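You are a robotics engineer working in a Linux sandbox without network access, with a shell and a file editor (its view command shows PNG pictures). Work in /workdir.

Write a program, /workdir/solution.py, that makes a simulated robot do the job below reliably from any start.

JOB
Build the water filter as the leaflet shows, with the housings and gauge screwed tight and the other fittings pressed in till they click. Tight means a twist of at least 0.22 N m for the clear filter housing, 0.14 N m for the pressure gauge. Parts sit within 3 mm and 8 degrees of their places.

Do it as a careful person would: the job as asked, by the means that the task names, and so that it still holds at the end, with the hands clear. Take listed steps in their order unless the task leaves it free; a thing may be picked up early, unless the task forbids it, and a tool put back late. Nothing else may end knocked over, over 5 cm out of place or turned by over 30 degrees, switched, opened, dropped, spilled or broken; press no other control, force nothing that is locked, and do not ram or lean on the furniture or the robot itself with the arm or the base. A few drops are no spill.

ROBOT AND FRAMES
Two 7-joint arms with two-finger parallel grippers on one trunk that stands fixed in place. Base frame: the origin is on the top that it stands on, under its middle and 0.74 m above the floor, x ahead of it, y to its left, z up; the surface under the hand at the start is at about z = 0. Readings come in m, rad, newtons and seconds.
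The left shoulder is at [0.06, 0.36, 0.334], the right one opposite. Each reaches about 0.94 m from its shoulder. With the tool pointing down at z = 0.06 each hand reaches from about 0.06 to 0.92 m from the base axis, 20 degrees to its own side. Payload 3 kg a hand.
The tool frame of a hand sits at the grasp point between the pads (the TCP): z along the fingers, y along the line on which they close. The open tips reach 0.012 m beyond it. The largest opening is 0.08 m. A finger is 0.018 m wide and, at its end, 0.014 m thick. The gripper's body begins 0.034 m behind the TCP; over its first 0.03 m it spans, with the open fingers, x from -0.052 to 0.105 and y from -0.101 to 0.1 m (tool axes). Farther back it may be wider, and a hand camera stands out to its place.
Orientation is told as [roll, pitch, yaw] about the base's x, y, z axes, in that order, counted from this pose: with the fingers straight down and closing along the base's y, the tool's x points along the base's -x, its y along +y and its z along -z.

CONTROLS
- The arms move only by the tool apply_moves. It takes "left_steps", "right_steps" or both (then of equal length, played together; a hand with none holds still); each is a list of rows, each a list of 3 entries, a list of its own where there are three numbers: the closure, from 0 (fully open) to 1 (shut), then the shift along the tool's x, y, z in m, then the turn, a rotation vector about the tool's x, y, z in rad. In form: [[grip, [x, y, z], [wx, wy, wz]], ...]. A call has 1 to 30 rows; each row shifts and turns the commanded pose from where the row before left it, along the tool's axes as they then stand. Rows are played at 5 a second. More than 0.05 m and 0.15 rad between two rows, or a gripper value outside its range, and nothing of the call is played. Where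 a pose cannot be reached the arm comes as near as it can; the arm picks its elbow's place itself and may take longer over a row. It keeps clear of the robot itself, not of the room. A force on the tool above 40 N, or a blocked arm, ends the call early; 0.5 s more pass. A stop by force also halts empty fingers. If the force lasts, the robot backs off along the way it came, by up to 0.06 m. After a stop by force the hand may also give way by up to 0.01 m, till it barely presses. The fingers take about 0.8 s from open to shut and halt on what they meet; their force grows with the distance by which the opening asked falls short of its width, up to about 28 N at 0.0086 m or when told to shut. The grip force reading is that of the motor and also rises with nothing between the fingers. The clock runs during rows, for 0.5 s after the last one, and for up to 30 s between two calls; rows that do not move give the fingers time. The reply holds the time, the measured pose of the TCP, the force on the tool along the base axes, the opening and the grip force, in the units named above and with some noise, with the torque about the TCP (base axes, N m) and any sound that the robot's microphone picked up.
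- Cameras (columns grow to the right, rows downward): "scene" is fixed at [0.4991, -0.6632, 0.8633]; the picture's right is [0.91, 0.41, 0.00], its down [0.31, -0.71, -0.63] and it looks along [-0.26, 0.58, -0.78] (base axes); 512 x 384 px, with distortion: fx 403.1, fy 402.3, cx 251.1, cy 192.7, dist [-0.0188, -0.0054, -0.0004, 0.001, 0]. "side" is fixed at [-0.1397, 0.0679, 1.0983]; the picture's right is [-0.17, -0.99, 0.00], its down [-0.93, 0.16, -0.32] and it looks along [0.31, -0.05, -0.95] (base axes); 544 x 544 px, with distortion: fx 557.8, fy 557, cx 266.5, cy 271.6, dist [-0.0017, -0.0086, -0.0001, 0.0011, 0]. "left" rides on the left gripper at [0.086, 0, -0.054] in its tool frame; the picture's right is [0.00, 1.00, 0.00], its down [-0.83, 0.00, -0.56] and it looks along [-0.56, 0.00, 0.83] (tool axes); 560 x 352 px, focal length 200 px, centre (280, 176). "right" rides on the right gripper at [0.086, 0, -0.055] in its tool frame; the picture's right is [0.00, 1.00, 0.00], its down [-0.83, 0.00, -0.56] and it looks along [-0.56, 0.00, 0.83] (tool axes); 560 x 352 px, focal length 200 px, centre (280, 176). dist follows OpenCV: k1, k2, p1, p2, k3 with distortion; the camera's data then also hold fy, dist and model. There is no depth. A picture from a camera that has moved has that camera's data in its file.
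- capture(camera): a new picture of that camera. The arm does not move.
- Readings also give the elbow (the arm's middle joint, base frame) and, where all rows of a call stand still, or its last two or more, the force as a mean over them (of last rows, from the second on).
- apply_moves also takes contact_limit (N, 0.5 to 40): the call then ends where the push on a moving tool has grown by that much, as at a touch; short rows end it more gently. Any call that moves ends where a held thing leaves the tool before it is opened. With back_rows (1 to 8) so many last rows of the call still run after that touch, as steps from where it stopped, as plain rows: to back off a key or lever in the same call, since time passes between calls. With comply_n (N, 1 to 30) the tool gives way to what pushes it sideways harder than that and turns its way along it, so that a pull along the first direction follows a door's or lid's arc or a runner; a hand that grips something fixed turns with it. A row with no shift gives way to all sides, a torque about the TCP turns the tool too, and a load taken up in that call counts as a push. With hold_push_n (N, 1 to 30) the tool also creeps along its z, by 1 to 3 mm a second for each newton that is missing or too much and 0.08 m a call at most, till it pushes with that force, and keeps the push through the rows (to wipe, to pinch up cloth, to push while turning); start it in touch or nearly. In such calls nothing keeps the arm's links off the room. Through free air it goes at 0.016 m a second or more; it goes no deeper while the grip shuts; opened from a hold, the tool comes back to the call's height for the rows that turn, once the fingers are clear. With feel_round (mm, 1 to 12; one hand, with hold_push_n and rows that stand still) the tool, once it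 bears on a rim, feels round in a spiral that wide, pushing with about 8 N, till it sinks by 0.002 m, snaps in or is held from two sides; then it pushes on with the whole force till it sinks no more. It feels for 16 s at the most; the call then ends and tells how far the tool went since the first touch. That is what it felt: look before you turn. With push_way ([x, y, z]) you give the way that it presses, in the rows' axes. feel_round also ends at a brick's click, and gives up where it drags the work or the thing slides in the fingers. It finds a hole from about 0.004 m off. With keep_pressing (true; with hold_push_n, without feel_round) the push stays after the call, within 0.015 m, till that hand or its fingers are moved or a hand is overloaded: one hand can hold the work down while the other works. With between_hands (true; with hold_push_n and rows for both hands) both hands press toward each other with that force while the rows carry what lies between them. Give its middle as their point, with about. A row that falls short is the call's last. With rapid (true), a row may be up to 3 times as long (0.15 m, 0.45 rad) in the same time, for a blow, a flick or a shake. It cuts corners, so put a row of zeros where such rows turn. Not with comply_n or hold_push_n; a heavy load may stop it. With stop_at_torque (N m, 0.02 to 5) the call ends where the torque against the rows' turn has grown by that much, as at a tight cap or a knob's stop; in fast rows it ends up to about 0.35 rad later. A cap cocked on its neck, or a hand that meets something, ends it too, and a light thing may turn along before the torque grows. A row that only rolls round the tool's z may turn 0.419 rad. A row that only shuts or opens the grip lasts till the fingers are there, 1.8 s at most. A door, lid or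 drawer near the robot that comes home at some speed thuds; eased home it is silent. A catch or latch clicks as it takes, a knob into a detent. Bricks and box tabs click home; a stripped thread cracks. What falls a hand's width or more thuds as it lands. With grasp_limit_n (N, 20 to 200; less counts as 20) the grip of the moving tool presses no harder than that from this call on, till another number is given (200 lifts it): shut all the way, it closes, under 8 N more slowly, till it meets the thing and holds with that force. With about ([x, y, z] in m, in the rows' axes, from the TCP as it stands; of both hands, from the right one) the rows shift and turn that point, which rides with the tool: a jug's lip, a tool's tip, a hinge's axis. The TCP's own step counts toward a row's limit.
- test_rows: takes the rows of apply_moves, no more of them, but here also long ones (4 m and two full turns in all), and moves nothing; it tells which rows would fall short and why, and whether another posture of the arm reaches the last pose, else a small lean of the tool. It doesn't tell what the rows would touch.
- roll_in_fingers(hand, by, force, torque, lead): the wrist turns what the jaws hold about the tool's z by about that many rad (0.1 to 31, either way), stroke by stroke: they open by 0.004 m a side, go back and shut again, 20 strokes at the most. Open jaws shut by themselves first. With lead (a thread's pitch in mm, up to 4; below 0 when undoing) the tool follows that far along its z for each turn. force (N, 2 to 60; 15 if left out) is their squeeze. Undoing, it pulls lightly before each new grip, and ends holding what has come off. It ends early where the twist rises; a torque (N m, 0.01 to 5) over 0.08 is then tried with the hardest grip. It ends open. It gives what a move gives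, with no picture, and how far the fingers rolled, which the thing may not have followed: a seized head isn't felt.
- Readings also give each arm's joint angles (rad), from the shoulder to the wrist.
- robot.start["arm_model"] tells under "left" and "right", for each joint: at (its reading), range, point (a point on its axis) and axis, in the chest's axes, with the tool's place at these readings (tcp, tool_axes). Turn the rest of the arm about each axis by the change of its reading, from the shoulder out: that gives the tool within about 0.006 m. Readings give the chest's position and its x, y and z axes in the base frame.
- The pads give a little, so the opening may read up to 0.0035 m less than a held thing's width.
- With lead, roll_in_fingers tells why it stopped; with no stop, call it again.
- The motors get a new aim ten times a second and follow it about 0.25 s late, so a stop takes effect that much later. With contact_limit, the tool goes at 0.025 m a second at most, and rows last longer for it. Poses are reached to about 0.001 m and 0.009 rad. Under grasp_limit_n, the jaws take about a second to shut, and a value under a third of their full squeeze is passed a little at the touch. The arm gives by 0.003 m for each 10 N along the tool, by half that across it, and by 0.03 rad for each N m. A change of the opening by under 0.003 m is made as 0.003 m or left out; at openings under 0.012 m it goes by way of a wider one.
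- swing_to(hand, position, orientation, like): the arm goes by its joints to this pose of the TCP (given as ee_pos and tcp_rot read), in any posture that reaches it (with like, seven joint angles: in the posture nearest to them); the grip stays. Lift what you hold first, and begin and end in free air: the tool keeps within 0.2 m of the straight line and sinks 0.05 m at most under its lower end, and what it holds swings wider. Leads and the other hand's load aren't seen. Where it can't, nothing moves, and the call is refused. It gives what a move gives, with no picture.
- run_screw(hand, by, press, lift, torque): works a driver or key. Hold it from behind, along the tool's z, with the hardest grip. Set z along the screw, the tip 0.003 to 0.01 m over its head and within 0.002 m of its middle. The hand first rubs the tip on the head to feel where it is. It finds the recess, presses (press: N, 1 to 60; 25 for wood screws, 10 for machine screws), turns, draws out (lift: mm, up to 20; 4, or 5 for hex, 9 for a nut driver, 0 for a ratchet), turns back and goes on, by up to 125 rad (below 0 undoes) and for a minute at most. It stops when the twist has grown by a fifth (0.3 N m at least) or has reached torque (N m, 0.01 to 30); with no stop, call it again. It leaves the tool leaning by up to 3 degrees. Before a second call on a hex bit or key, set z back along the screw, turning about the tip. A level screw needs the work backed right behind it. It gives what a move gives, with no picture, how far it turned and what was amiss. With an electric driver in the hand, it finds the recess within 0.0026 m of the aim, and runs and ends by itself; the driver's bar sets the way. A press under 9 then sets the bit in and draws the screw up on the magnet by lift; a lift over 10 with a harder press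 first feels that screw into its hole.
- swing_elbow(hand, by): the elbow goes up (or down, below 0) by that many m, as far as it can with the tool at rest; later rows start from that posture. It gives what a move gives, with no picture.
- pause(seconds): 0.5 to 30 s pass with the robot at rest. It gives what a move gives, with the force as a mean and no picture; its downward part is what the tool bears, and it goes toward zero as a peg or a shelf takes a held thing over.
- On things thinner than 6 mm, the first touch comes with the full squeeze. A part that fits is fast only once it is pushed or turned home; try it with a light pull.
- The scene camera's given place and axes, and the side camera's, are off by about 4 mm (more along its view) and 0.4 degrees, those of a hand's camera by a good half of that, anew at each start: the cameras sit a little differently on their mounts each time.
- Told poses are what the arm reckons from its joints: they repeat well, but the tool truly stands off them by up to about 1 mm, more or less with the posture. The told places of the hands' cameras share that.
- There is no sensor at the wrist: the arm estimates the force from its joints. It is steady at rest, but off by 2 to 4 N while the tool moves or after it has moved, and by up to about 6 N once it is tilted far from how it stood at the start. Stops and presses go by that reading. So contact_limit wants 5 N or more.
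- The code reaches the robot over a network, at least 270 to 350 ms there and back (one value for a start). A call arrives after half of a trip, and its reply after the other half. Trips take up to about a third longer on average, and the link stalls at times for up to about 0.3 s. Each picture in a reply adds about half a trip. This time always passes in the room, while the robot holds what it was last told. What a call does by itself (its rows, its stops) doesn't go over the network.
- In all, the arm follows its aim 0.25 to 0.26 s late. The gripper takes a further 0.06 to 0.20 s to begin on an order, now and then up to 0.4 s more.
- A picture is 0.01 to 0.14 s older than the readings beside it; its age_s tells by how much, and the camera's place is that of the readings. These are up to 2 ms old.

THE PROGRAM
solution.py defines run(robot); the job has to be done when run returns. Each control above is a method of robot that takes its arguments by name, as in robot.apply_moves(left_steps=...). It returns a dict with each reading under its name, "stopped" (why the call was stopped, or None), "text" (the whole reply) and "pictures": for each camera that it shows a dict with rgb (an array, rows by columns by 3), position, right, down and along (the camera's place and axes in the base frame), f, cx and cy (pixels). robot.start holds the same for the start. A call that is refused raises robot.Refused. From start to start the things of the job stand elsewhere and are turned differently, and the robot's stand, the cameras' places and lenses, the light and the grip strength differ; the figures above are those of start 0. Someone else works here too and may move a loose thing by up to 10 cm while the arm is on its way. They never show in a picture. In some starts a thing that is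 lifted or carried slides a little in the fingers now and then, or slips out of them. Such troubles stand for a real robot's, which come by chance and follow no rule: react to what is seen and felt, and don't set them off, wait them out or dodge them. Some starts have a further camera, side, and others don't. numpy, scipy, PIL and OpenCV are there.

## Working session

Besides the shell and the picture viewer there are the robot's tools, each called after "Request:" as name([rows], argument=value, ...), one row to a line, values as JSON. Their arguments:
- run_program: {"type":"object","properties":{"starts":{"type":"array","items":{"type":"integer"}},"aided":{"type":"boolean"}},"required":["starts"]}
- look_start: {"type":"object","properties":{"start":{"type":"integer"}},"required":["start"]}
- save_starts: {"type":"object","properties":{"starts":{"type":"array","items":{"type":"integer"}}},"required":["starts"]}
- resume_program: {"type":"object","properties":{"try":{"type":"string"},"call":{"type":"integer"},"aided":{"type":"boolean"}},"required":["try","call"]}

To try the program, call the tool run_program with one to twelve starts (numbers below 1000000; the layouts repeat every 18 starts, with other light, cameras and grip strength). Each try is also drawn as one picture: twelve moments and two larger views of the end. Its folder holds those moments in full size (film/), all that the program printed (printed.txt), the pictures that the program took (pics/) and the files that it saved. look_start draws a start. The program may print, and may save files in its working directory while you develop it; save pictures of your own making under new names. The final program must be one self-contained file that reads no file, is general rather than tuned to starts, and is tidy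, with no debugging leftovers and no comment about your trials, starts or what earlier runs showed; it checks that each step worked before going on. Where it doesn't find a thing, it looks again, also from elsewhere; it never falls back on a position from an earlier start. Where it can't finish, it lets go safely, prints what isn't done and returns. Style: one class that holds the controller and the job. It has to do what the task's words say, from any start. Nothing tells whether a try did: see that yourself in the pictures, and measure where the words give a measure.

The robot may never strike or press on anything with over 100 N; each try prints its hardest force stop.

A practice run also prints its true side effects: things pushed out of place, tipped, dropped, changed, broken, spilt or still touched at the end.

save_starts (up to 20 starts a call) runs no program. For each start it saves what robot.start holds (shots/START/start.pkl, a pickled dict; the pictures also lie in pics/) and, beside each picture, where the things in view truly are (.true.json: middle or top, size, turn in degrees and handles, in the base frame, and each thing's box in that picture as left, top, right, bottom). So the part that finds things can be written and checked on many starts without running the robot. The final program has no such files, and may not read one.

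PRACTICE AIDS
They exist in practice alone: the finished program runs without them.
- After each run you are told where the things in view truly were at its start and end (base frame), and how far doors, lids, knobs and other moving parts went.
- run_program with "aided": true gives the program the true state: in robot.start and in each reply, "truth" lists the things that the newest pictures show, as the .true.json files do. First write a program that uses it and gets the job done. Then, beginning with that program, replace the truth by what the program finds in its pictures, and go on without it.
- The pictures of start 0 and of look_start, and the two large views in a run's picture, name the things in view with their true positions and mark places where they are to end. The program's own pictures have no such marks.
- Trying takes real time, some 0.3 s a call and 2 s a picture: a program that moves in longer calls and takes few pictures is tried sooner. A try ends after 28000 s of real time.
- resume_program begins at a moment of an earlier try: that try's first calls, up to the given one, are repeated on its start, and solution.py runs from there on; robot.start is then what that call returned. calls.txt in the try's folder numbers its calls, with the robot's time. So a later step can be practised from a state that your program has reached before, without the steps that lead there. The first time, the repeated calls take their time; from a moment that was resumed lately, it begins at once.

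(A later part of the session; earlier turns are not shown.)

```bash
cd /workdir && cat src/34_search.py
```

```text
# --------------------------------------------------------- finding things

CLEAR_SCORE = {"base": 1.5, "leaflet": 1.6, "grey board": 1.3, "blue board": 1.45, "spout": 1.45, "elbow": 1.5}
PLAIN = ("white", "steel", "black")
MOUNT_DOUBT = (0.003, 0.003)


def grain_map(view):
    """How strongly, and along which doubled angle, edges run near each pixel."""
    xx, yy, xy = (cv2.transform(a * b, np.ones((1, 3))) for a, b in
                  ((view.slope_x, view.slope_x), (view.slope_y, view.slope_y), (view.slope_x, view.slope_y)))
    scale = view.free / (1.3 * cv2.GaussianBlur(xx + yy, (0, 0), 2.5) + 2 * view.faint ** 2)
    return cv2.GaussianBlur(cv2.merge([(yy - xx) * scale, -2 * xy * scale]), (0, 0), 1.2)


def read_view(picture, mount, tool, opening):
    view = make_view(picture, mount, tool, opening)
    view.tones, view.grain = tone_map(view), grain_map(view)
    return view


@functools.lru_cache(None)
def probes(kind):
    """A few points of a thing's faces, edges and axes, enough to rate many poses quickly."""
    shape = SHAPES[kind]
    faces = skin(shape, 400)
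    colours, picks, weights = np.array(faces.colours), [], []
    for colour in sorted(set(faces.colours) - {None}):
        own = np.flatnonzero(colours == colour)
        share = len(own) / len(colours)
        chosen = own[np.unique(np.linspace(0, len(own) - 1, 8 + int(90 * share)).astype(int))]
        picks += list(chosen)
        weights += [(share + 0.18) / len(chosen)] * len(chosen)
    main = "white" if kind == "gauge" else max(set(colours[picks]), key=list(colours).count)
    stride = 1 + (len(shape.points) + 2 * len(shape.side_rod)) // 110
    rims, side_rod = shape.points[::stride], shape.side_rod[::stride]
    ways = np.array([way for way in itertools.product((-1, 0, 1), repeat=3) if any(way)])
    open_to = np.array([cast(shape, shape.middle + way, rims - shape.middle - way, 0.15 * MM).min(1) > 1 for way in ways])
    return Record(points=faces.points[picks], normals=faces.normals[picks], weights=np.array(weights) / sum(weights),
                  colours=colours[picks], main_colour=main, hull=np.vstack([faces.points[::4], rims]), rims=rims,
                  rim_ways=shape.tangents[::stride], ways=ways / np.linalg.norm(ways, axis=1)[:, None], open_to=open_to,
                  spine=shape.start[side_rod] + shape.axis[side_rod] * shape.side_height[::stride, None], side_rod=side_rod)


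def rate_poses(kind, poses, views):
    """How well the colours and edges of the views agree with the thing at each pose; about 1 at best."""
    shape, probe = SHAPES[kind], probes(kind)
    total, weight = np.zeros(len(poses)), np.full(len(poses), 1e-6)
    tangents = np.float32(np.vstack([probe.rim_ways] + [shape.axis[probe.side_rod]] * 2).T)
    for view in views:
        height, width = view.tones.shape
        seen = inverse(camera_pose(view))[:3] @ poses
        eyes = np.float32(-np.einsum("nij,ni->nj", seen[:, :, :3], seen[:, :, 3]))
        turns, shifts = np.split(np.float32(lens_of(view) @ seen), [3], axis=2)

        def places(points):
            x, y, z = (turns @ np.float32(points) + shifts).transpose(1, 0, 2)
            x, y = x / np.maximum(z, 1e-3), y / np.maximum(z, 1e-3)
            return x, y, np.int32(y.clip(0, height - 1) + 0.5) * width + np.int32(x.clip(0, width - 1) + 0.5)

        tones = view.tones.ravel()[places(probe.points.T)[2]]
        facing = np.maximum(eyes @ probe.normals.T - np.sum(probe.points * probe.normals, 1), 0) * probe.weights
        match = np.empty(tones.shape, np.float32)
        for colour in set(probe.colours):
            match[:, probe.colours == colour] = TONE_TABLE[colour][tones[:, probe.colours == colour]]
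        shown = facing * (tones != UNSEEN) / (facing.sum(1, keepdims=True) + 1e-9)

        across = np.cross(shape.axis, eyes[:, None] - shape.start)
        across = (across * (shape.radius / (np.linalg.norm(across, axis=2) + 1e-9))[..., None])[:, probe.side_rod]
        edges = np.concatenate([np.broadcast_to(probe.rims, (len(poses),) + probe.rims.shape),
                                probe.spine + across, probe.spine - across], 1)
        x, y, index = places(edges.transpose(0, 2, 1))
        dx, dy, dz = (turns @ tangents).transpose(1, 0, 2)
        dx, dy = dx - x * dz, dy - y * dz
        run = np.hypot(dx, dy) + 1e-9
        grain = view.grain.reshape(-1, 2)[index]
        along = (grain[..., 0] * (dx * dx - dy * dy) + grain[..., 1] * 2 * dx * dy) / run ** 2
        run[:, :len(probe.rims)] *= probe.open_to[np.argmax((eyes - shape.middle) @ probe.ways.T, 1)]

        nearness = 1 / np.linalg.norm(eyes - shape.middle, axis=1).clip(0.15) ** 2
        run /= run.sum(1, keepdims=True)
        total += nearness * (0.5 * np.sum(shown * match, 1) + np.sum(run * along, 1))
        weight += nearness * (0.1 + 0.9 * np.maximum(shown.sum(1), 0.9 * np.sum(run * view.free.ravel()[index], 1)))
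    return total / weight


def floor_under(points, things):
    """The height of the base's deck for points over it, else that of the table."""
    bases = [thing for thing in things if thing.kind == "base"]
    return DECK * MM * (room_round(bases, points * (1, 1, 0) + 0.02 * Z, 0.005) < 0.005)


def twins_of(kind, things):
    """The middles of the known things that could be taken for one of this kind."""
    return [middle_of(thing) for thing in things if thing.kind == kind or {thing.kind, kind} == set(SOCKETS)]


def patches(kind, views, low, high, others):
    """Yields clusters of points at which the views agree on the thing's main colour, the likeliest first."""
    reach, colour = SHAPES[kind].reach, probes(kind).main_colour
    step, top = max(0.003, reach / 15), 1.6 * min(reach, 0.06)
    heights = np.arange(0.005, top + DECK * MM * (kind not in FURNITURE), top / 8)
    columns, rows = np.int32((np.subtract(high, low)[:2]) / step) + 1
    spots = np.stack(np.meshgrid(low[0] + step * np.arange(columns), low[1] + step * np.arange(rows), heights), -1)
    bulky = ("housing", "leaflet", *COLLARS) + ("base",) * (colour in PLAIN)
    hulls = [carry(thing.pose, probes(thing.kind).hull) for thing in others if thing.kind in bulky]
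    tally = np.zeros((rows, columns, len(heights), 2), np.float32)
    for view in views:
        bare = view.free.copy()
        for corners in hulls:
            corners = corners[local(camera_pose(view), corners)[:, 2] > 0.03]
            if len(corners):
                cv2.fillConvexPoly(bare, cv2.convexHull(np.int32(project(view, corners))), 0)
        camera = lens_of(view) @ inverse(camera_pose(view))[:3]
        image = cv2.merge([TONE_TABLE[colour][view.tones] * bare, bare])
        for k, height in enumerate(heights):
            plane = camera @ np.array([[step, 0, low[0]], [0, step, low[1]], [0, 0, height], [0, 0, 1]])
            tally[:, :, k] += cv2.warpPerspective(image, plane, (columns, rows), flags=cv2.WARP_INVERSE_MAP | cv2.INTER_LINEAR)
    votes = (tally[..., 0] / (tally[..., 1] + 0.5)) ** 2
    likely = votes > 0.05
    votes[likely] *= room_round([t for t in others if "board" not in t.kind], spots[likely]) > 0.004
    votes[likely] *= spots[likely][:, 2] < floor_under(spots[likely], others) + top
    for twin in twins_of(kind, others):
        votes *= np.linalg.norm(spots[..., :2] - twin[:2], axis=3) > (0.14 if kind in SOCKETS else 0.04)
    wider = cv2.getStructuringElement(cv2.MORPH_ELLIPSE, (2 * int(1.1 * reach / step) + 1,) * 2)
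    peaks = cv2.morphologyEx(cv2.GaussianBlur(votes, (0, 0), 0.25 * reach / step), cv2.MORPH_TOPHAT, wider).max(2)
    while peaks.max() > 0.005:
        away = np.linalg.norm(spots[..., 0, :2] - spots[np.unravel_index(peaks.argmax(), peaks.shape)][0, :2], axis=2)
        peaks[away < reach] = 0
        yield spots[away < 0.8 * reach].reshape(-1, 3), votes[away < 0.8 * reach].ravel().astype(float) ** 2 + 1e-9


def scatter(kind, spots, votes, count, others, dice):
    """Random poses of a thing at rest that pass through the spots."""
    probe = probes(kind)
    yaw, spin = dice.uniform(-math.pi, math.pi, (2, count))
    draw = dice.random(count) * (kind not in FURNITURE)
    tilt = np.where(draw < 0.25, 0, np.where(draw < 0.65, math.pi / 2, np.arccos(dice.uniform(-1, 1, count))))
    spin = np.where(draw < 0.65, np.sign(spin) * tilt, spin)
    yaw = yaw / 5 - math.pi / 2 if kind in FURNITURE and kind != "base" else yaw
    poses = np.tile(np.eye(4), (count, 1, 1))
    poses[:, :3, :3] = Rotation.from_euler("ZYZ", np.column_stack([yaw, tilt, spin])).as_matrix()
    anchors = dice.choice(probe.points[probe.colours == probe.main_colour], (12, count)).mean(0)
    through = dice.choice(spots, (12, count), p=votes / votes.sum()).mean(0)
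    poses[:, :3, 3] = through - np.einsum("nij,nj->ni", poses[:, :3, :3], anchors)
    poses[:, 2, 3] += floor_under(through, others) + dice.uniform(0, 0.016, count) - foot_of(kind, poses)
    poses[:, 2, 3] *= kind not in FURNITURE
    return poses


def foot_of(kind, poses):
    return (poses[..., 2, :3] @ probes(kind).hull.T).min(-1) + poses[..., 2, 3]


def landmarks(kind, poses):
    """Points of a thing that tell its poses apart, whatever its turn about a round axis."""
    shape = SHAPES[kind]
    ways = [Z, -Z] + [X] * (kind not in ROUND)
    return (poses[:, :3, :3] @ (shape.middle + 0.7 * shape.reach * np.array(ways)).T + poses[:, :3, 3:]).reshape(len(poses), -1)


def climb(kind, poses, rate, dice, keep=15, rounds=11):
    """Improves the best of the poses by ever smaller random steps. Gives a few unlike ones, the best first."""
    shape, flat = SHAPES[kind], kind in FURNITURE
    scores = rate(poses)
    for stage in np.linspace(0, 1, rounds):
        marks, open_scores, best = landmarks(kind, poses), scores.copy(), []
        while len(best) < keep * 0.2 ** stage and np.isfinite(open_scores.max()):
            best.append(open_scores.argmax())
            open_scores[np.linalg.norm(marks - marks[best[-1]], axis=1) < 0.6 * shape.reach] = -np.inf
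        poses, scores = poses[best], scores[best]
        if stage == 1:
            return poses
        young = np.repeat(poses, 14 * keep // max(len(poses), keep // 3), 0)
        steps = 0.25 * 0.25 ** stage * dice.standard_t(3, (len(young), 6)) * (dice.random((len(young), 6)) < 0.6)
        steps *= (0.08, 0.08, 0, 0, 0, 0.5) if flat else np.append(shape.half.clip(0.012, 0.04), (1.3, 1.3, 1.3))
        change = np.tile(np.eye(4), (len(young), 1, 1))
        change[:, :3, :3] = Rotation.from_rotvec(steps[:, 3:]).as_matrix()
        pivots = dice.choice(probes(kind).points, (2, len(young))).mean(0)
        change[:, :3, 3] = steps[:, :3] + pivots - np.einsum("nij,nj->ni", change[:, :3, :3], pivots)
        young = young @ change
        poses, scores = np.concatenate([poses, young]), np.concatenate([scores, rate(young)])


def leeway(shift, spin, axes=np.eye(3)):
    """How far a pose may be off: metres along and radians about the given axes."""
    return np.kron(np.eye(2), axes) * np.concatenate([np.ones(3) * shift, np.ones(3) * spin])


def refine(sightings, spreads=(2.5, 2, 1.5, 1, 1), mounts=()):
    """Moves things, and camera mounts, within their leeway till their outlines lie on the pictures' edges.

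    A sighting is a view and a thing with shape, pose, leeway and screens. Each thing is also given
    `fit`, the share of its outline that lies on an edge, and `shown`, the length of that outline.
    """
    things = list({id(thing): thing for _, thing in sightings}.values())
    columns = {id(item): 6 * k + np.arange(6) for k, item in enumerate(things + list(mounts))}
    moved = np.zeros(6 * len(columns))
    for spread in spreads:
        stiffness, pull = np.eye(len(moved)), -moved
        for thing in things:
            thing.fit, thing.shown = 0.0, 1e-9
        for view, thing in sightings:
            points, pixels, normals = trace(view, thing.shape, thing.pose, thing.screens)
            if len(points) < 4:
                continue
            offsets, clear = find_edges(view, pixels, normals, spread)
            rates, camera = pixel_rates(view, points, normals), camera_pose(view)
            slopes = np.hstack([rates, np.cross(points - carry(thing.pose, thing.shape.middle), rates)]) @ thing.leeway
            index = columns[id(thing)]
            if id(view.mount) in columns:
                turning = np.cross(points - camera[:3, 3], rates)
                slopes = np.hstack([slopes, -np.hstack([rates, turning]) @ leeway(*MOUNT_DOUBT, camera[:3, :3])])
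                index = np.concatenate([index, columns[id(view.mount)]])
            weights = clear / (1 + (offsets / (0.6 * spread)) ** 2) ** 2 / (0.5 + spread) ** 2 * min(1, 150 / len(points))
            stiffness[np.ix_(index, index)] += slopes.T @ (slopes * weights[:, None])
            pull[index] += slopes.T @ (weights * offsets)
            zoom = np.linalg.norm(rates, axis=1) * MM
            thing.fit += np.sum(zoom * clear / (1 + (offsets / (0.8 + 0.3 * zoom)) ** 4))
            thing.shown += zoom.sum()
        step = np.linalg.solve(stiffness, pull)
        moved += step
        for thing in things:
            change = thing.leeway @ step[columns[id(thing)]]
            thing.pose = shifted(turned(thing.pose, turn(change[3:]), carry(thing.pose, thing.shape.middle)), change[:3])
            thing.fit /= thing.shown
        for mount in mounts:
            change = leeway(*MOUNT_DOUBT) @ step[columns[id(mount)]]
            mount.error = mount.error @ frame(change[:3], turn(change[3:]))


def make_thing(kind, pose, play=None, screens=()):
    return Record(kind=kind, shape=SHAPES[kind], pose=pose, leeway=play, screens=list(screens), fit=0.0, shown=0.0)


def middle_of(thing):
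    return carry(thing.pose, thing.shape.middle)


def room_round(things, points, enough=0.03):
    """Distances from points to the nearest of the things, as far as they are under `enough`."""
    room = np.full(len(points), enough)
    for thing in things:
        own = local(thing.pose, points)
        near = np.flatnonzero(np.all(np.abs(own - thing.shape.middle) < thing.shape.half + enough, 1))
        if len(near):
            room[near] = np.minimum(room[near], clearance(thing.shape, own[near]))
    return room


def best_views(views, place, count=5):
    ranked = sorted(views, key=lambda view: length(camera_pose(view)[:3, 3] - place) + (not in_sight(view, place[None])[0]))
    return ranked[:count]


def socket_feet(kind, things):
    """Where the foot of a fitting is when it stands in one of the boards' sockets."""
    stem, radius = STEMS.get(kind, (0, 0))
    return [carry(thing.pose, np.array([x, y, top - stem]) * MM) for thing in things
            for x, y, top, bore in SOCKETS.get(thing.kind, ()) if 0 < bore - radius < 1]


def likely_poses(kind, things, dice):
    """Guesses for the things whose colour alone does not give them away."""
    if kind == "leaflet":
        return [frame((x, y, 0), turn(yaw * Z)) for x, y, yaw in dice.uniform((0.45, -0.2, -1.75), (0.75, 0.3, -1.4), (600, 3))]
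    return [frame(foot, turn(spin * Z) @ turn(0.06 * Y)) for foot in socket_feet(kind, things)
            for spin in np.arange(0, 2 * math.pi, 0.1) if kind == "spout"]


def resting(kind, others):
    """A rating of how natural poses are for a thing at rest, and the leeway that it has there."""
    feet = np.reshape(socket_feet(kind, others), (-1, 1, 3))
    twins = np.reshape(twins_of(kind, others), (-1, 1, 3))
    apart = 0.22 if kind in SOCKETS else 0.02 if kind == "ring" else 0.045

    def natural(poses):
        foot, middles = foot_of(kind, poses), poses[:, :3, :3] @ SHAPES[kind].middle + poses[:, :3, 3]
        floor, upright = floor_under(middles, others), poses[:, 2, 2] > 0.98
        afloat = np.clip(foot - floor - 0.018, 0, 0.005) + np.maximum(-0.002 - foot, 0)
        averted = (poses[:, 0, 1] < 0.7) * (kind in FURNITURE[1:])
        propped = (middles[:, 2] > floor + 0.04) * ~upright * (kind == "spout")
        socketed = np.exp(-np.sum((poses[:, :3, 3] - feet) ** 2, 2) / 0.003 ** 2).sum(0) * upright
        taken = np.sum(np.linalg.norm(middles - twins, axis=2) < apart, 0)
        return 0.03 * (poses[:, 2, 2] > 0.99) + 0.3 * socketed - 0.4 * propped - 20 * afloat - averted - taken

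    return natural, leeway((0.01, 0.01, 0), 0.05 * Z) if kind in FURNITURE else leeway(0.004, 0.15)


def settle(kind, poses, views, others, dice, prior=None):
    """The thing at the best pose to be reached from the guesses, with a `score` of about 1 if it is there."""
    def rate(poses):
        return rate_poses(kind, poses, views) + natural(poses)

    natural, play = prior or resting(kind, others)
    views = best_views(views, carry(poses.mean(0), SHAPES[kind].middle), 10 if kind == "leaflet" else 5)
    found = [make_thing(kind, pose, play, others) for pose in climb(kind, poses, rate, dice)]
    for thing in found:
        refine([(view, thing) for view in views])
        overlap = np.mean(room_round(others, carry(thing.pose, probes(kind).hull)) < -0.003)
        halo = middle_of(thing) + 1.2 * thing.shape.reach * np.array([level(k * math.pi / 8) for k in range(16)])
        alike = np.mean([TONE_TABLE[probes(kind).main_colour][tones_at(view, halo)] for view in views])
        evidence = rate(thing.pose[None])[0] + thing.fit - 0.4 * alike
        thing.score = evidence / CLEAR_SCORE.get(kind, 1.75) - min(0.3, 2 * overlap)
    return max(found, key=lambda thing: thing.score)


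def search(kind, views, low, high, others, dice, hints=(), tries=6):
    """Looks for a thing within an area, first at the hinted poses. Gives the best match, or None."""
    found = [settle(kind, np.array(hints), views, others, dice)] if len(hints) else []
    for spots, votes in itertools.islice(patches(kind, views, low, high, others), tries):
        if any(thing.score > 0.9 for thing in found):
            break
        found.append(settle(kind, scatter(kind, spots, votes, 600, others, dice), views, others, dice))
    best = max(found, key=lambda thing: thing.score, default=None)
    if best:
        again = scatter(kind, middle_of(best)[None], np.ones(1), 900 if best.score < 1 else 200, others, dice)
        flips = [best.pose @ turned(np.eye(4), turn(math.pi * axis), best.shape.middle + slide * MM * Z)
                 for axis in ([Z] if kind in FURNITURE else [X, Y, Z, unit(X + Z), unit(X - Z)])
                 for slide in (-14, -9, -4, 0, 4)]
        best = settle(kind, np.concatenate([again, flips, [best.pose]]), views, others, dice)
    return best


def pad_sighting(view):
    """The open fingers in their own camera's picture: they show how that camera sits on its mount."""
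    pads = Record(shape=PAD_LINES, pose=view.tool, leeway=leeway(1e-4, 0), screens=[])
    return Record(**{**vars(view), "free": np.ones_like(view.free)}), pads


def table_edge(views, origin, outward, span):
    """How far from the origin the wooden top ends in one direction, judged over a strip to the left of that line."""
    steps = np.arange(0, 0.6, 0.004)
    spots = origin + steps[:, None, None] * outward + np.linspace(0, span, 40)[:, None] * np.cross(Z, outward)
    tones = np.array([tones_at(view, spots) for view in views])
    wooden = (TONE_TABLE["wood"] + TONE_TABLE["orange"])[tones] - 0.3 * (tones != UNSEEN)
    return steps[np.argmax(np.cumsum(wooden.sum((0, 2))))]
```

```bash
cd /workdir && cat src/20_models.py src/32_colour.py
```

```text
# ----------------------------------------------------------------- things

def finger_blocks(opening):
    half = opening / 2 / MM
    steps = ((9, 0, 14, -9, 12), (10, 6, 21, -19, -9), (11, 10, 27, -35, -19))
    return [block((-w, side * (half + inner), top), (w, side * (half + outer), tip))
            for side in (-1, 1) for w, inner, outer, top, tip in steps]


def pad_lines():
    """Edges of the open fingers that their own camera sees."""
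    lines = (((8.7, 41.5, 9.83), (8.7, 52.8, 9.83)), ((8.7, 49.28, -5.1), (8.7, 49.28, 7.8)),
             ((8.7, 54.32, -2.5), (8.7, 54.32, 7.8)), ((8.7, 54.32, -3.46), (10.4, 67.05, -26)),
             ((-8, 41.5, -6.6), (-8, 47.8, -6.6)), ((-6, 47.03, -6.6), (6, 47.03, -6.6)))
    return make_shape([rod(*np.multiply(line, (1, side, 1)), 0, rims="") for line in lines for side in (-1, 1)],
                      step=1.5 * MM)


PALM = [block((-19, -102, -60), (19, 102, -34))]
PAD_LINES = pad_lines()
CAMERA_PLACE = np.array([86, 0, -54]) * MM

DECK = 34
COLLARS = {"cream": (-86, 24), "black": (0, 24), "green": (86, 24)}
PORTS = {"elbow": (-120, -44), "gauge": (-60, -44), "stopper": (0, -44), "knob": (60, -44), "spout": (120, -44)}
# Sockets on the parts boards: x, y, top and bore.
SOCKETS = {"grey board": ((-42, -5, 22, 5), (52, -5, 22, 5)), "blue board": ((0, -80, 21, 5), (45, 92, 29, 6.3))}
# Length and radius of the fittings' stems.
STEMS = {"elbow": (12, 4.7), "gauge": (11, 4.5), "stopper": (10.5, 4.3), "spout": (18, 5.9)}
FURNITURE = ("base", "leaflet", "grey board", "blue board")
TWO_ENDED = ("ring", *COLLARS)
ROUND = ("housing", "stopper", "knob", "gauge", *TWO_ENDED)


def base_shape():
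    rods = []
    for colour, (x, y) in COLLARS.items():
        rods += [rod((x, y, DECK), (x, y, 48.5), 23.9, bore=21.8, rims="S"),
                 rod((x, y, 37), (x, y, 50.7), 22.4, bore=21.8, rims="se"), rod((x, y, 37), (x, y, 56), 6.4),
                 rod((x, y, DECK), (x, y, 36.9), 21.8, colour, rims="")]
    for port, radius, bore, top in (("elbow", 10, 5.1, 47.7), ("gauge", 9, 5.2, 45.5), ("stopper", 9, 4.9, 45.5),
                                    ("knob", 9, 0, 40), ("knob", 3.9, 0, 52.5), ("spout", 11, 6.2, 53.5)):
        rods.append(rod(PORTS[port] + (DECK,), PORTS[port] + (top,), radius, bore=bore, rims="SEe"))
    for z in (3.5, DECK - 3.5):
        rods += pipe([(141.5 * a, 66.5 * b, z) for a, b in ((1, 1), (-1, 1), (-1, -1), (1, -1), (1, 1))], 3.5, None)
    return make_shape(rods, [block((-145, -70, 3.5), (145, 70, DECK - 3.5), "white", edges=False),
                             block((-141.5, -66.5, 0), (141.5, 66.5, DECK), "white", edges=False)], 4 * MM)


def socket_rods(board):
    return [solid for x, y, top, bore in SOCKETS[board] for solid in
            (rod((x, y, 8), (x, y, top), bore + 3.2, bore=bore, rims="Ee"),
             rod((x, y, 8), (x, y, top - 3), bore - 0.5, "black", rims=""))]


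def board_shape(name, colour, rails=()):
    sockets = [rod((x, y, 8), (x, y, top), bore + 3, bore=bore, rims="e") for x, y, top, bore in SOCKETS[name]]
    bars = [block((x - 2, -117.5, 8), (x + 2, -53.5, 15), edges=False) for x in rails]
    return make_shape(sockets, [block((-124.5, -124.5, 0), (124.5, 124.5, 8), colour)] + bars, 6 * MM)


def leaflet_shape():
    front, back = frame((0, -99 * MM, 0), turn(-30 * DEG * X)), frame((0, 96.5 * MM, 0), turn(9.5 * DEG * X))
    return make_shape([], [block((-210.5, 0, 5.5), (210.5, 1, 303), "white", front),
                           block((-200, -1, 0), (200, 0, 265), None, back, edges=False)], 8 * MM)


def spout_shape():
    bend = [(29.8 * (1 - math.cos(a)), 0, 124.1 + 29.8 * math.sin(a)) for a in np.linspace(0, 162 * DEG, 9)]
    tube = pipe([(0, 0, 38)] + bend, 4.55, "steel")
    tube[-1].rims = "E"
    return make_shape(tube + [rod(0, 18, 5.9, "steel", rims="S"), rod(18, 37.5, 9.8, "steel")])


SHAPES = {
    "base": base_shape(),
    "robot": make_shape([rod(0, 75, 48), rod((0, 0, 75), (-120, 0, 1030), 20)]
                        + [rod((60, y, 0), (60, y, 400), 72) for y in (-360, 360)],
                        [block((-125, -31, 75), (62, 31, 98))]),
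    "berth": make_shape([rod((60, y, 40), (60, y, 430), 95) for y in (-360, 360)]),
    "walls": make_shape([], [block((0, -1700, 0), (150, 150, 1500)), block((-1200, 0, 0), (150, 150, 1500))], 1.0),
    "leaflet": leaflet_shape(),
    "grey board": board_shape("grey board", "grey", [x + side for x in (-84, 0, 84) for side in (-14.5, 14.5)]),
    "blue board": board_shape("blue board", "azure"),
    **{f"{board} sockets": make_shape(socket_rods(board), step=2 * MM) for board in SOCKETS},
    "ring": make_shape(pipe([26.8 * level(k * math.pi / 10) + 2 * Z for k in range(21)], 2, "orange"), step=6 * MM),
    "housing": make_shape([rod(0, 11, 27.3, rims="S"), rod(11, 93, 27.3, "clear", rims="E"),
                           rod(93, 111.3, 15.3, "white", rims="E")], step=4 * MM),
    **{colour: make_shape([rod(0.7, 91.3, 20.1, colour, bore=6.8)]) for colour in COLLARS},
    "stopper": make_shape([rod(0, 10.5, 4.3, "red"), rod(10.5, 25, 7.85, "red")], step=1.5 * MM),
    "knob": make_shape([rod(0, 12, 14.4, "blue", bore=4.5, rims="Ss"), rod(12, 17.5, 14.4, "blue", rims=""),
                        rod(17.5, 19, 14, "blue", rims="E")], step=2 * MM),
    "gauge": make_shape([rod(0, 12, 4.5, rims="S"), rod(12, 20, 6.5, rims=""), rod(20, 33.5, 20, "black"),
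                         rod(33.5, 34, 17.8, "white", rims="E")]),
    "elbow": make_shape([rod(0, 12.6, 4.7, "white", rims="S"), rod(12.6, 36.5, 9.05, "white"),
                         rod(36.5, 38.9, 6.5, "white", rims="E"), rod((7, 0, 29), (24, 0, 29), 7.6, "white", rims="E"),
                         rod((24, 0, 29), (28, 0, 29), 6.3, "blue", rims="E")], step=2 * MM),
    "spout": spout_shape(),
}


# ---------------------------------------------------------------- colours

# Mean and spread of warmth (red over blue), greenness and lightness, all as logarithms.
TONES = {
    "wood": ((0.53, 0.06, 0.0), (0.10, 0.035, 0.30)),
    "white": ((0.0, 0.0, 0.55), (0.06, 0.03, 0.38)),
    "cream": ((0.23, 0.07, 0.25), (0.07, 0.03, 0.50)),
    "clear": ((-0.33, 0.02, 0.45), (0.09, 0.03, 0.30)),
    "grey": ((-0.23, -0.01, -0.2), (0.06, 0.03, 0.22)),
    "black": ((-0.17, -0.03, -0.9), (0.14, 0.04, 0.45)),
    "azure": ((-0.55, 0.0, -0.15), (0.10, 0.03, 0.28)),
    "blue": ((-1.1, 0.02, -0.15), (0.22, 0.07, 0.45)),
    "red": ((1.0, -0.47, -0.3), (0.28, 0.13, 0.50)),
    "orange": ((0.97, -0.04, -0.15), (0.17, 0.05, 0.35)),
    "green": ((-0.23, 0.46, -0.1), (0.12, 0.10, 0.50)),
}
PALE = ("white", "cream", "clear", "steel")
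TONE_LOW, TONE_STEP, TONE_BINS = np.float32([-1.4, -0.6, -1.3]), np.float32([0.025, 0.0125, 0.1]), (110, 92, 23)


def tone_table():
    """For each colour, how likely a pixel of each tone belongs to it; the last entries are UNSEEN and GLARE."""
    grid = np.indices(TONE_BINS).reshape(3, -1).T * TONE_STEP + TONE_LOW
    odds = {name: (1 + np.sum(((grid - mean) / spread) ** 2, 1) / 12) ** -7.5 / np.prod(spread) ** 0.5
            for name, (mean, spread) in TONES.items()}
    total = sum(odds.values()) + 0.05
    odds["blue"] = odds["blue"] * np.clip(-0.5 - 1.4 * grid[:, 0], 0, 1)
    odds["black"] = odds["black"] + 0.7 * odds["grey"]
    odds["steel"] = odds["white"] + odds["black"] + odds["clear"] + 0.5 * odds["cream"]
    return {name: np.float32([*share / total, 0, 0.85 * (name in PALE)]) for name, share in odds.items()}


TONE_TABLE = tone_table()
UNSEEN = int(np.prod(TONE_BINS))
GLARE = UNSEEN + 1


def colour_cast(warmth, greenness, weight):
    """The shift of warmth and greenness that best explains the pixels as table, boards and white things."""
    span, step = (np.arange(-40, 41), np.arange(-20, 21)), TONE_STEP[:2]
    counts = np.histogram2d(warmth.ravel() / step[0], greenness.ravel() / step[1], weights=weight.ravel(),
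                            bins=(np.arange(-56.5, 57), np.arange(-28.5, 29)))[0]
    grid = np.stack(np.meshgrid(*span, indexing="ij"), -1) * step
    likely = sum(np.exp(-0.5 * np.sum(((grid - TONES[name][0][:2]) / TONES[name][1][:2]) ** 2, -1)) * share
                 for name, share in (("white", 1), ("wood", 0.6), ("azure", 0.6), ("grey", 0.3)))
    fit = cv2.matchTemplate(np.float32(counts), np.float32(np.log1p(likely / 0.05)), cv2.TM_CCORR)
    return (np.unravel_index(fit.argmax(), fit.shape) - np.array([16, 8])) * step


def tone_map(view):
    """Each pixel's entry in the tone table. Lightness is told against the table top round about."""
    def blurred(image):
        small = cv2.resize(np.float32(image), None, fx=1 / 16, fy=1 / 16, interpolation=cv2.INTER_AREA)
        return cv2.GaussianBlur(small, (0, 0), 4) + 0.01 * small.mean() + 1e-9

    def near(name):
        (warm, green, _), (spread, _, _) = TONES[name]
        return (np.abs(warmth - warm) < 1.4 * spread) & (np.abs(greenness - green) < 0.06)

    red, green, blue = cv2.split(np.log(view.rgb + 2))
    light = (red + green + blue) / 3 - math.log(140)
    warmth, greenness = red - blue + 0.09 * light, green - (red + blue) / 2
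    clipped = view.rgb > 0.95 * cv2.blur(view.rgb, (5, 5)).max((0, 1)).clip(210)
    weight = (~clipped.any(2) * (2 - view.free))[::4, ::4]
    cast_warmth, cast_greenness = colour_cast(warmth[::4, ::4], greenness[::4, ::4], weight)
    lost_red = clipped[..., 0] * 2 * np.maximum(greenness - float(cast_greenness) - 0.06, 0)
    warmth, greenness = warmth - float(cast_warmth) + lost_red, greenness - float(cast_greenness) - lost_red / 2
    known = {name: near(name) * view.free * share for name, share in (("wood", 1), ("azure", 1), ("white", 0.05))}
    usual = blurred(sum(mask * (light - TONES[name][0][2]) for name, mask in known.items()))
    light -= cv2.resize(usual / blurred(sum(known.values())), light.shape[::-1])
    bins = [np.int32((value - low) / step + 0.5)
            for value, low, step in zip((warmth, greenness, light), TONE_LOW, TONE_STEP)]
    tones = np.where(clipped[..., 1] & (np.abs(warmth) < 0.2), GLARE, np.ravel_multi_index(bins, TONE_BINS, mode="clip"))
    return np.where(view.free > 0, tones, UNSEEN).astype(np.int32)


def tones_at(view, points):
    pixels = np.int32(project(view, points).clip(0, np.array(view.tones.shape[::-1]) - 1) + 0.5)
    return view.tones[pixels[..., 1], pixels[..., 0]]
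```

```bash
cd /workdir && cat src/30_vision.py src/36_track.py; cat tools/callset.py tools/snap.py src/90_dev.py
```

```text
# --------------------------------------------------------- pictures, edges

def camera_pose(view):
    """Where a picture was taken from: the told pose with the camera's found mounting error."""
    return view.told @ view.mount.error


def project(view, points):
    seen = local(camera_pose(view), points)
    return seen[..., :2] / np.maximum(seen[..., 2:], 1e-3) * view.focal + view.centre


def lens_of(view):
    return np.array([[view.focal, 0, view.centre[0]], [0, view.focal, view.centre[1]], [0, 0, 1]])


def sample(image, pixels):
    pixels = np.asarray(pixels, np.float32)
    grid = pixels.reshape(len(pixels), -1, 2)
    values = cv2.remap(image, grid, None, cv2.INTER_LINEAR, borderMode=cv2.BORDER_CONSTANT)
    return values.reshape(pixels.shape[:-1] + image.shape[2:])


def in_sight(view, points, screens=()):
    """Which points lie in the picture, not behind the fingers or the given things."""
    shown = sample(view.free, project(view, points)) > 0.99
    eye = camera_pose(view)[:3, 3]
    for shape, pose in ((thing.shape, thing.pose) for thing in screens):
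        rays, to_middle = points[shown] - eye, carry(pose, shape.middle) - eye
        along = np.clip(rays @ to_middle / np.sum(rays ** 2, 1), 0, 1)
        if len(rays) and np.linalg.norm(rays * along[:, None] - to_middle, axis=1).min() < shape.reach:
            shown[shown] = cast(shape, local(pose, eye), rays @ pose[:3, :3], 0.5 * MM).min(1) > 0.985
    return shown


def trace(view, shape, pose, screens=()):
    """The shown outline of a shape: its points, their pixels, and the outline's normals in the picture."""
    points, tangents, shown = outline(shape, local(pose, camera_pose(view)[:3, 3]))
    points, tangents = carry(pose, points[shown]), tangents[shown] @ pose[:3, :3].T
    if len(points):
        shown = in_sight(view, points, screens)
        points, tangents = points[shown], tangents[shown]
    pixels = project(view, points)
    run = project(view, points + 1e-4 * tangents) - pixels
    return points, pixels, run[:, ::-1] * (1, -1) / (np.linalg.norm(run, axis=1, keepdims=True) + 1e-12)


def find_edges(view, pixels, normals, spread):
    """Offsets in pixels to the likeliest edge along each normal, and how clear that edge is (0 to 1)."""
    steps = np.arange(-math.ceil(5 * spread) - 3, math.ceil(5 * spread) + 4) * 0.5
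    line = pixels[:, None] + steps[None, :, None] * normals[:, None]
    slope_x, slope_y = sample(view.slope_x, line), sample(view.slope_y, line)
    nx, ny = normals[:, None, :1], normals[:, None, 1:]
    across = np.linalg.norm(slope_x * nx + slope_y * ny, axis=2)
    along = np.linalg.norm(slope_y * nx - slope_x * ny, axis=2)
    before, here, after = across[:, :-2], across[:, 1:-1], across[:, 2:]
    faint = sample(view.faint, pixels)[:, None]
    clear = here ** 2 / (here ** 2 + faint ** 2 + 4 * along[:, 1:-1] ** 2) * ((here >= before) & (here > after))
    best = np.argmax(clear * here ** 0.3 * np.exp(-0.5 * (steps[1:-1] / spread) ** 2), axis=1)
    pick = np.arange(len(pixels)), best
    shift = 0.25 * (before[pick] - after[pick]) / np.minimum(before[pick] - 2 * here[pick] + after[pick], -1e-9)
    return steps[1:-1][best] + np.clip(shift, -0.25, 0.25), clear[pick]


def pixel_rates(view, points, normals):
    """How far outline points move along their normals, in pixels, for each metre that they are shifted."""
    camera = camera_pose(view)
    seen = local(camera, points)
    depth = seen[:, 2:]
    rates = np.hstack([normals, -np.sum(normals * seen[:, :2], 1, keepdims=True) / depth]) * view.focal / depth
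    return rates @ camera[:3, :3].T


def make_view(picture, mount, tool, opening):
    """A hand camera's picture with its slopes and the mask of what the gripper leaves free."""
    axes = Rotation.from_matrix(np.column_stack([picture[k] for k in ("right", "down", "along")])).as_matrix()
    rgb = np.asarray(picture["rgb"], np.float32)
    smooth = cv2.GaussianBlur(rgb, (0, 0), 0.7)
    view = Record(told=frame(picture["position"], axes), mount=mount, tool=tool, opening=opening, rgb=smooth,
                  focal=picture["f"], centre=np.array([picture["cx"], picture["cy"]]) - 0.5, maps={},
                  slope_x=cv2.Scharr(smooth, -1, 1, 0) / 32, slope_y=cv2.Scharr(smooth, -1, 0, 1) / 32)
    grain = np.percentile(np.linalg.norm(view.slope_x, axis=2), 30)
    view.faint = (2.0 * grain + 0.3 + 0.012 * cv2.GaussianBlur(rgb.mean(2), (0, 0), 3)).astype(np.float32)
    free = np.ones(rgb.shape[:2], np.uint8)
    for box in finger_blocks(opening) + PALM:
        pixels = project(view, carry(tool @ box.pose, CORNERS * box.half))
        cv2.fillConvexPoly(free, cv2.convexHull(np.clip(pixels, -4000, 4000).astype(np.int32)), 0)
    free = cv2.erode(free, np.ones((2 * mount.doubt + 1,) * 2, np.uint8))
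    free[:3] = free[-3:] = free[:, :3] = free[:, -3:] = 0
    view.free = free.astype(np.float32)
    return view


WIDE_SPREADS = (5, 4, 3, 2, 1.5, 1, 1)
RESTING_PLAY = leeway((0.003, 0.003, 0.0003), 0.03)


def refit(kind, pose, views, play, screens=(), spreads=(3, 2.5, 2, 1.5, 1, 1)):
    """The thing as the views show it near a known pose, with a `score` of about 1 if it is there."""
    thing = make_thing(kind, pose, play, screens)
    refine([(view, thing) for view in views], spreads)
    thing.score = (rate_poses(kind, thing.pose[None], views)[0] + thing.fit) / CLEAR_SCORE.get(kind, 1.75)
    return thing


def refit_near(kind, pose, views, play, screens, spreads=(3, 2.5, 2, 1.5, 1, 1)):
    """As refit, but the thing may also have slid along by a centimetre or so."""
    seen = refit(kind, pose, views, play, screens, spreads)
    if seen.score > 0.9:
        return seen
    slides = np.array([shifted(pose, (x * MM, y * MM, 0)) for x, y in itertools.product(range(-12, 13), repeat=2)])
    slid = refit(kind, slides[rate_poses(kind, slides, views).argmax()], views, play, screens)
    return slid if slid.score > max(seen.score + 0.15, 0.7) else seen


def pinched_wall(tool):
    """Where the fingers hold a ring, for a pose of the tool in its frame."""
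    return np.array([0, math.copysign(26.8, tool[1, 3]), 2]) * MM


def refit_held(kind, grip, view, dice):
    """A held part as its hand's camera shows it. It may have turned between the pads or, more likely, slid.

    It slides the way that was down at some time since it was taken. A ring may sag instead.
    """
    def oddity(poses):
        moves = ((poses @ np.append(local(pose, pivot), 1))[:, :3] - pivot) @ axes
        turns = Rotation.from_matrix(poses[:, :3, :3] @ pose[:3, :3].T).as_rotvec() @ axes * (1, 1, kind not in ROUND)
        aside = moves[:, None] - (moves @ downs[:30].T).clip(0)[..., None] * downs[:30]
        still, slid, spun = (np.log1p(sizes ** 2).sum(-1) for sizes in
                             (moves / spreads[:3], aside / spreads[:3], turns / spreads[3:]))
        return 0.03 * (np.minimum(still, 2.3 + slid.min(1)) + spun)

    def fitted(guess):
        play = leeway(1.6 * spreads[:3], spreads[3:], axes)
        play[:3, 3:] = np.cross(play[3:, 3:].T, carry(guess, SHAPES[kind].middle) - pivot).T
        return refit(kind, guess, [view], play, (), (4, 3, 2.5, 2, 1.5, 1))

    pose, across = view.tool @ inverse(grip.first), view.tool[:3, 1]
    pivot = carry(pose, pinched_wall(grip.first)) if kind == "ring" else view.tool[:3, 3]
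    ahead = unit(np.cross(across, Z))
    axes = np.column_stack([ahead, across, np.cross(ahead, across)])
    spreads = np.array([0.0015, 0.0007, 0.0015, min(grip.wobble, 0.015), grip.wobble, 0.03])
    x, _, z = view.tool[:3, :3] @ grip.down @ axes
    angles = math.atan2(x, -z) * dice.uniform(-1, 2, 400).clip(0, 1)
    downs = np.column_stack([np.sin(angles), 0 * angles, -np.cos(angles)])
    part, fingers = (points @ axes @ downs.T for points in
                     (carry(pose, probes(kind).hull), carry(view.tool, FINGER_POINTS)))
    steps = dice.standard_t(2, (900, 6)) * spreads * (1, 0, 1, 0, 1, kind not in ROUND) * (dice.random((900, 6)) < 0.7)
    steps[:, 2] = steps[:, 2].clip(None, 0.008)
    if kind == "ring":
        steps[500:, 3:] = dice.uniform(-1, 1, (400, 3)) * (0.9, 0.25, 0.15)
    else:
        steps[500:, :3] += downs * dice.uniform(0.004, np.clip(fingers.max(0) - part.min(0), 0.005, 0.035))[:, None]
    guesses = np.array([shifted(turned(pose, turn(axes @ step[3:]), pivot), axes @ step[:3]) for step in steps])
    merits = rate_poses(kind, guesses, [view]) - oddity(guesses)
    picks = [*np.argsort(-merits[:500])[[0, 3, 10]], *500 + np.argsort(-merits[500:])[[0, 5]]]
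    return max(map(fitted, [pose, view.tool @ inverse(grip.pose), *guesses[picks]]),
               key=lambda thing: thing.score - oddity(thing.pose[None])[0])


def circle(radius, height, count):
    return np.array([radius * spin[:, 0] + height * Z for spin in spins(count)]) * MM


def refit_ring(seat, views, screens):
    """A ring round its collar as the views show it, once as down on its seat and once as hung up on one side.

    Its `match` tells how well it accounts for all the orange round the collar.
    """
    def fitted(pose, play):
        ring, expected = refit("ring", pose, views, play, screens), []
        line = carry(ring.pose, circle(26.8, 2, 120))
        for view, points in zip(views, zones):
            gaps = project(view, points)[:, None] - project(view, line[in_sight(view, line, screens)])
            gaps *= local(camera_pose(view), pose[:3, 3])[2] / view.focal / 0.002
            expected += list(np.exp(-np.sum(gaps ** 2, 2)).max(1, initial=0))
        ring.match = orange @ expected / math.sqrt((np.dot(expected, expected) + 1) * (orange @ orange + 5))
        ring.score = ring.match + ring.fit
        return ring

    zone = carry(seat, np.vstack([circle(r, z, 60) for r in range(23, 32, 2) for z in range(1, 22, 4)]))
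    zones, middle = [zone[in_sight(view, zone)] for view in views], carry(seat, SHAPES["ring"].middle)
    orange = (TONE_TABLE["orange"] + TONE_TABLE["red"])[np.concatenate(list(map(tones_at, views, zones)))]
    askew = [shifted(turned(seat, turn(0.28 * spin[:, 0]), middle), 0.0085 * Z) for spin in spins(12)]
    return (fitted(seat, leeway((0.001, 0.001, 0.0004), 0.01)),
            max((fitted(pose, leeway(0.001, 0.05)) for pose in askew), key=lambda ring: ring.score))
"""callset.py RUN...: stores args of refit_ring/refit_held/refit_near/search calls in RUN/callset.pkl; calls(glob,name) yields them with views rebuilt"""
import sys,os
from replay import *
NAMES=('refit_ring','refit_held','refit_near','search')
def extract(run):
    d,R=replies(run); G={'__name__':'sol'}; exec(compile(open(d+'/solution.py').read(),d+'/solution.py','exec'),G); D=G['_D']; out=[]
    rv=G['read_view']
    def rv2(*a): v=rv(*a); v.call=D.calls; return v
    G['read_view']=rv2
    def lite(a):
        if isinstance(a,list): return [lite(x) for x in a]
        if hasattr(a,'told'): return ('view',a.call,a.mount.error,a.tool,a.opening)
        if hasattr(a,'shape') and hasattr(a,'kind'): return ('thing',a.kind,a.pose)
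        return a
    def hook(name):
        f=G[name]
        def g(*a):
            c=dict(name=name,run=run,call=D.calls,args=[lite(x) for x in a],truth=D.truth,by=sys._getframe(1).f_code.co_name); r=f(*a)
            if D.calls>28: out.append(c)
            return r
        G[name]=g
    for n in NAMES:
        if n in G: hook(n)
    try: G['run'](Fake(R,int(os.environ.get('UPTO',1e9))),False)
    except Done as e: pass
    pickle.dump(out,open(d+'/callset.pkl','wb'))
def calls(glb,name,want=lambda c:1):
    from lib import read_view,Record,make_thing
    for f in sorted(glob.glob(f'/workdir/runs/{glb}/callset.pkl')):
        R=None
        for c in pickle.load(open(f,'rb')):
            c=Record(**c)
            if c.name!=name or not want(c): continue
            R=R or replies(c.run)[1]
            def full(a):
                if isinstance(a,list): return [full(x) for x in a]
                if isinstance(a,tuple) and len(a) and isinstance(a[0],str):
                    if a[0]=='thing': return make_thing(*a[1:])
                    p=list(dec(R[a[1]][2])['pictures'].values())[0]; v=read_view(p,Record(error=a[2],doubt=3),a[3],a[4]); v.raw=p['rgb']; return v
                return a
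            c.args=[full(a) for a in c.args]; yield c
if __name__=='__main__':
    for r in sys.argv[1:]: extract(r)
"""snap.py RUN call : replays and pickles the builder's state to /tmp/snap_RUN_call.pkl ; load with get(RUN,call) (current src)"""
import sys,os,pickle
from replay import *
def get(run,call):
    f=f'/tmp/snap_{run}_{call}.pkl'
    if not os.path.exists(f):
        G=replay(run,call); b=G['_D'].b; print('replayed to',G['_D'].calls,list(G.get('L',{}))[-6:])
        d={k:v for k,v in vars(b).items() if k!='robot'}; d['state']={**d['state'],'pictures':{}}
        for t in d['things']+d['missing']+[a.part for a in d['arms'] if a.part]: t.screens=[]
        pickle.dump(d,open(f,'wb'))
    import lib; G=vars(lib)
    if 'FilterBuilder' not in G: exec(compile(open('/workdir/src/60_builder.py').read(),'/workdir/src/60_builder.py','exec'),G)
    b=G['FilterBuilder'].__new__(G['FilterBuilder']); b.found_last=None; vars(b).update(pickle.load(open(f,'rb')))
    for t in b.things+b.missing+[a.part for a in b.arms if a.part]: t.shape=G['SHAPES'][t.kind]
    return b


# ---- development hooks
import pickle as _pk, time as _tm, traceback as _tb, os as _os
np.set_printoptions(suppress=True, linewidth=220, precision=1)
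_D = Record(log=None, truth=[], calls=0, replies=None, time=0, depth=0, b=None, t0=_tm.time())
_KNOWN = ('head pan', 'time', 'left_', 'right_', 'chest', 'left joints allow', 'right joints allow', 'stops so far')
def _log(*a):
    _D.log.write(f"{_D.calls:4d} {_D.time:6.1f} " + " ".join(map(str, a)) + "\n"); _D.log.flush()
def _mm(v): return "[" + " ".join(f"{x*1000:.1f}" for x in v) + "]"
def _true(kind, pose):
    name = {'grey board': 'grey parts', 'blue board': 'blue parts'}.get(kind[:10], kind); kind = kind.replace(' sockets', '')
    mid = carry(pose, SHAPES[kind].middle)
    c = [t for t in _D.truth if name in t['name']]
    if not c: return _mm(mid) + ' tilt%.1f' % (angle_between(pose[:3, 2], Z) / DEG)
    t = min(c, key=lambda t: length(t['centre'] - mid))
    return f"{_mm(mid)} err{_mm(mid - t['centre'])} tilt {angle_between(pose[:3,2],Z)/DEG:.1f}/{t['tilt']}" + (f" yaw {azimuth_of(pose[:3,0])/DEG:.1f}/{t['yaw']}" if kind not in ROUND else '')
class _Rec:
    def __init__(s, robot):
        s._r = robot; s.start = robot.start; s.Refused = robot.Refused
        s._save('start', {}, robot.start)
    def _save(s, name, k, r):
        if _D.replies:
            if isinstance(r, dict): r = {**r, 'pictures': {c: {**p, 'rgb': cv2.imencode('.png', p['rgb'])[1]} for c, p in (r.get('pictures') or {}).items()}}
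            _pk.dump((name, k, r), _D.replies); _D.replies.flush()
    def __getattr__(s, name):
        def call(**k):
            _D.calls += 1
            try: r = getattr(s._r, name)(**k)
            except s.Refused as e:
                s._save(name, k, str(e)); _log('REFUSED', name, str(e)[:150], k if name == 'swing_to' else ''); raise
            s._save(name, k, r)
            if name == 'capture': _D.truth = r.get('truth') or []; _log('  . capture', k['camera']); return r
            _D.time = r['time']; h = k.get('hand') or ('left' if 'left_steps' in k else 'right')
            arm = _D.b.arms[h == 'right']; T = frame(r[h + '_ee_pos'], Rotation.from_euler('xyz', r[h + '_tcp_rot']).as_matrix() @ DOWN)
            extra = [l[:150] for l in r['text'].split('\n') if not l.startswith(_KNOWN)]
            _log('  .', h[0], 'swing' if name == 'swing_to' else len(k[h + '_steps']), {a: b for a, b in k.items() if not isinstance(b, (list, str))} or '', _mm(T[:3, 3]), 'e' + _mm(T[:3, 3] - arm.aim[:3, 3]), _mm(turn_vector(T[:3, :3] @ arm.aim[:3, :3].T)),
                 'F', r[h + '_contact_force'], 'Mz', r[h + '_moment'][2], 'op %.1f' % (r[h + '_opening'] * 1000), 'dq%.2f' % length(np.subtract(r[h + '_joint angles'], k['like'])) if 'like' in k else '', *(['!'] + extra if extra else []))
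            return r
        return call
def _wrap(owner, name, before=None, after=None):
    f = owner[name] if isinstance(owner, dict) else getattr(owner, name)
    def g(*a, **k):
        if before: before(*a, **k)
        try: r = f(*a, **k)
        except Exception as e:
            if not getattr(e, 'told', 0): e.told = 1; _log('HITCH', type(e).__name__, e, '' if type(e) in (RuntimeError, LookupError) else _tb.format_exc())
            raise
        if after: after(r, *a, **k)
        return r
    owner.__setitem__(name, g) if isinstance(owner, dict) else setattr(owner, name, g)
def _st(s): return f"{s.arm.name} {_mm(s.tool[:3,3])} tilt{angle_between(s.tool[:3,2],-Z)/DEG:.0f} op{s.opening*1000:.0f} c{s.cost:.1f}" if hasattr(s, 'tool') else 'held'
import sys as _sys
_G = globals()
_wrap(_G, 'refit', after=lambda t, kind, pose, *a, **k: _sys._getframe(2).f_code.co_name not in ('fitted', '<genexpr>', 'refit_ring') and _log('    fit', _sys._getframe(2 + (_sys._getframe(2).f_code.co_name == 'refit_near')).f_code.co_name, kind, 's%.2f f%.2f' % (t.score, t.fit), 'd' + _mm(middle_of(t) - carry(pose, t.shape.middle)), _true(kind, t.pose)))
_wrap(_G, 'refit_held', before=lambda kind, g, v, *a: _log('    prior', kind, _true(kind, v.tool @ inverse(g.first))), after=lambda t, kind, *a: _log('    held', kind, 's%.2f f%.2f' % (t.score, t.fit), _true(kind, t.pose)))
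_wrap(_G, 'refit_ring', after=lambda r, *a: _log('    ringfit down %.2f hung %.2f m%.2f' % (r[0].score, r[1].score, max(r[0].match, r[1].match)), _true('ring', r[0].pose)))
_wrap(_G, 'search', after=lambda t, kind, *a, **k: _log('  search', kind, t and 's%.2f f%.2f ' % (t.score, t.fit) + _true(kind, t.pose)))
_wrap(_G, 'plan_way', after=lambda w, *a: _log('  way c%.1f' % w.cost, [round(r.tool[2, 3] * 1000) for r in getattr(w, 'rungs', [])]))
_wrap(_G, 'plan_stroke', after=lambda s, sc, kind, p: _log('STROKE', kind, s.cost < 1e9 and _st(s) + ' sweep%.0f' % (s.sweep / DEG)))
_wrap(FilterBuilder, 'choose_move', after=lambda m, *a: _log('MOVE', m.part.kind, _st(m.take), '->', _st(m.put), 'final' * m.put.final, 'w%.0f z%.0f gc%.1f' % (m.put.grip.width * 1000, m.put.grip.pose[2,3] * 1000, m.put.grip.cost), 'cpu%.0f real%.0f' % (_tm.process_time(), _tm.time() - _D.t0)))
_wrap(FilterBuilder, 'advance', after=lambda r, b, step, n: step.done and _log('DONE', step.kind, 'run%.2f' % (step.run / 2 / math.pi) if step.run else ''))
def _peek(b, arm, *names):
    b.robot.capture(camera=arm.name); _log('    TRUE', [(t['name'].split()[-1], _mm(t['centre']), t['yaw'], t['tilt']) for t in _D.truth if any(n in t['name'] for n in names) and length((t['centre'] - b.tool(arm)[:3, 3])[:2]) < (0.2 if 'base' in t['name'] else .07)])
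_wrap(FilterBuilder, 'come_to_poke', before=lambda b, s: _log('MOVE poke', _st(s), *([_mm(s.shift), _mm(s.result[:3, 3])] if hasattr(s, 'shift') else [])))
_wrap(FilterBuilder, 'survey'); _wrap(FilterBuilder, 'park')
_wrap(FilterBuilder, 'turn_on', after=lambda r, b, step, s: r and _log('TWIST %.2f run%.2f' % (r, step.run / 2 / math.pi)))
def run(robot, record=True):
    _D.log = open('log.txt' if record else '/tmp/replay.txt', 'w'); _D.replies = record and open('replies.pkl', 'wb')
    _D.b = FilterBuilder(_Rec(robot))
    if 'DEV_SETUP' in _G: DEV_SETUP(_D.b)
    try: _D.b.run()
    except SystemExit: pass
    finally: _log('END', sum(s.done for s in _D.b.steps), 'cpu%.0f real%.0f' % (_tm.process_time(), _tm.time() - _D.t0))
```

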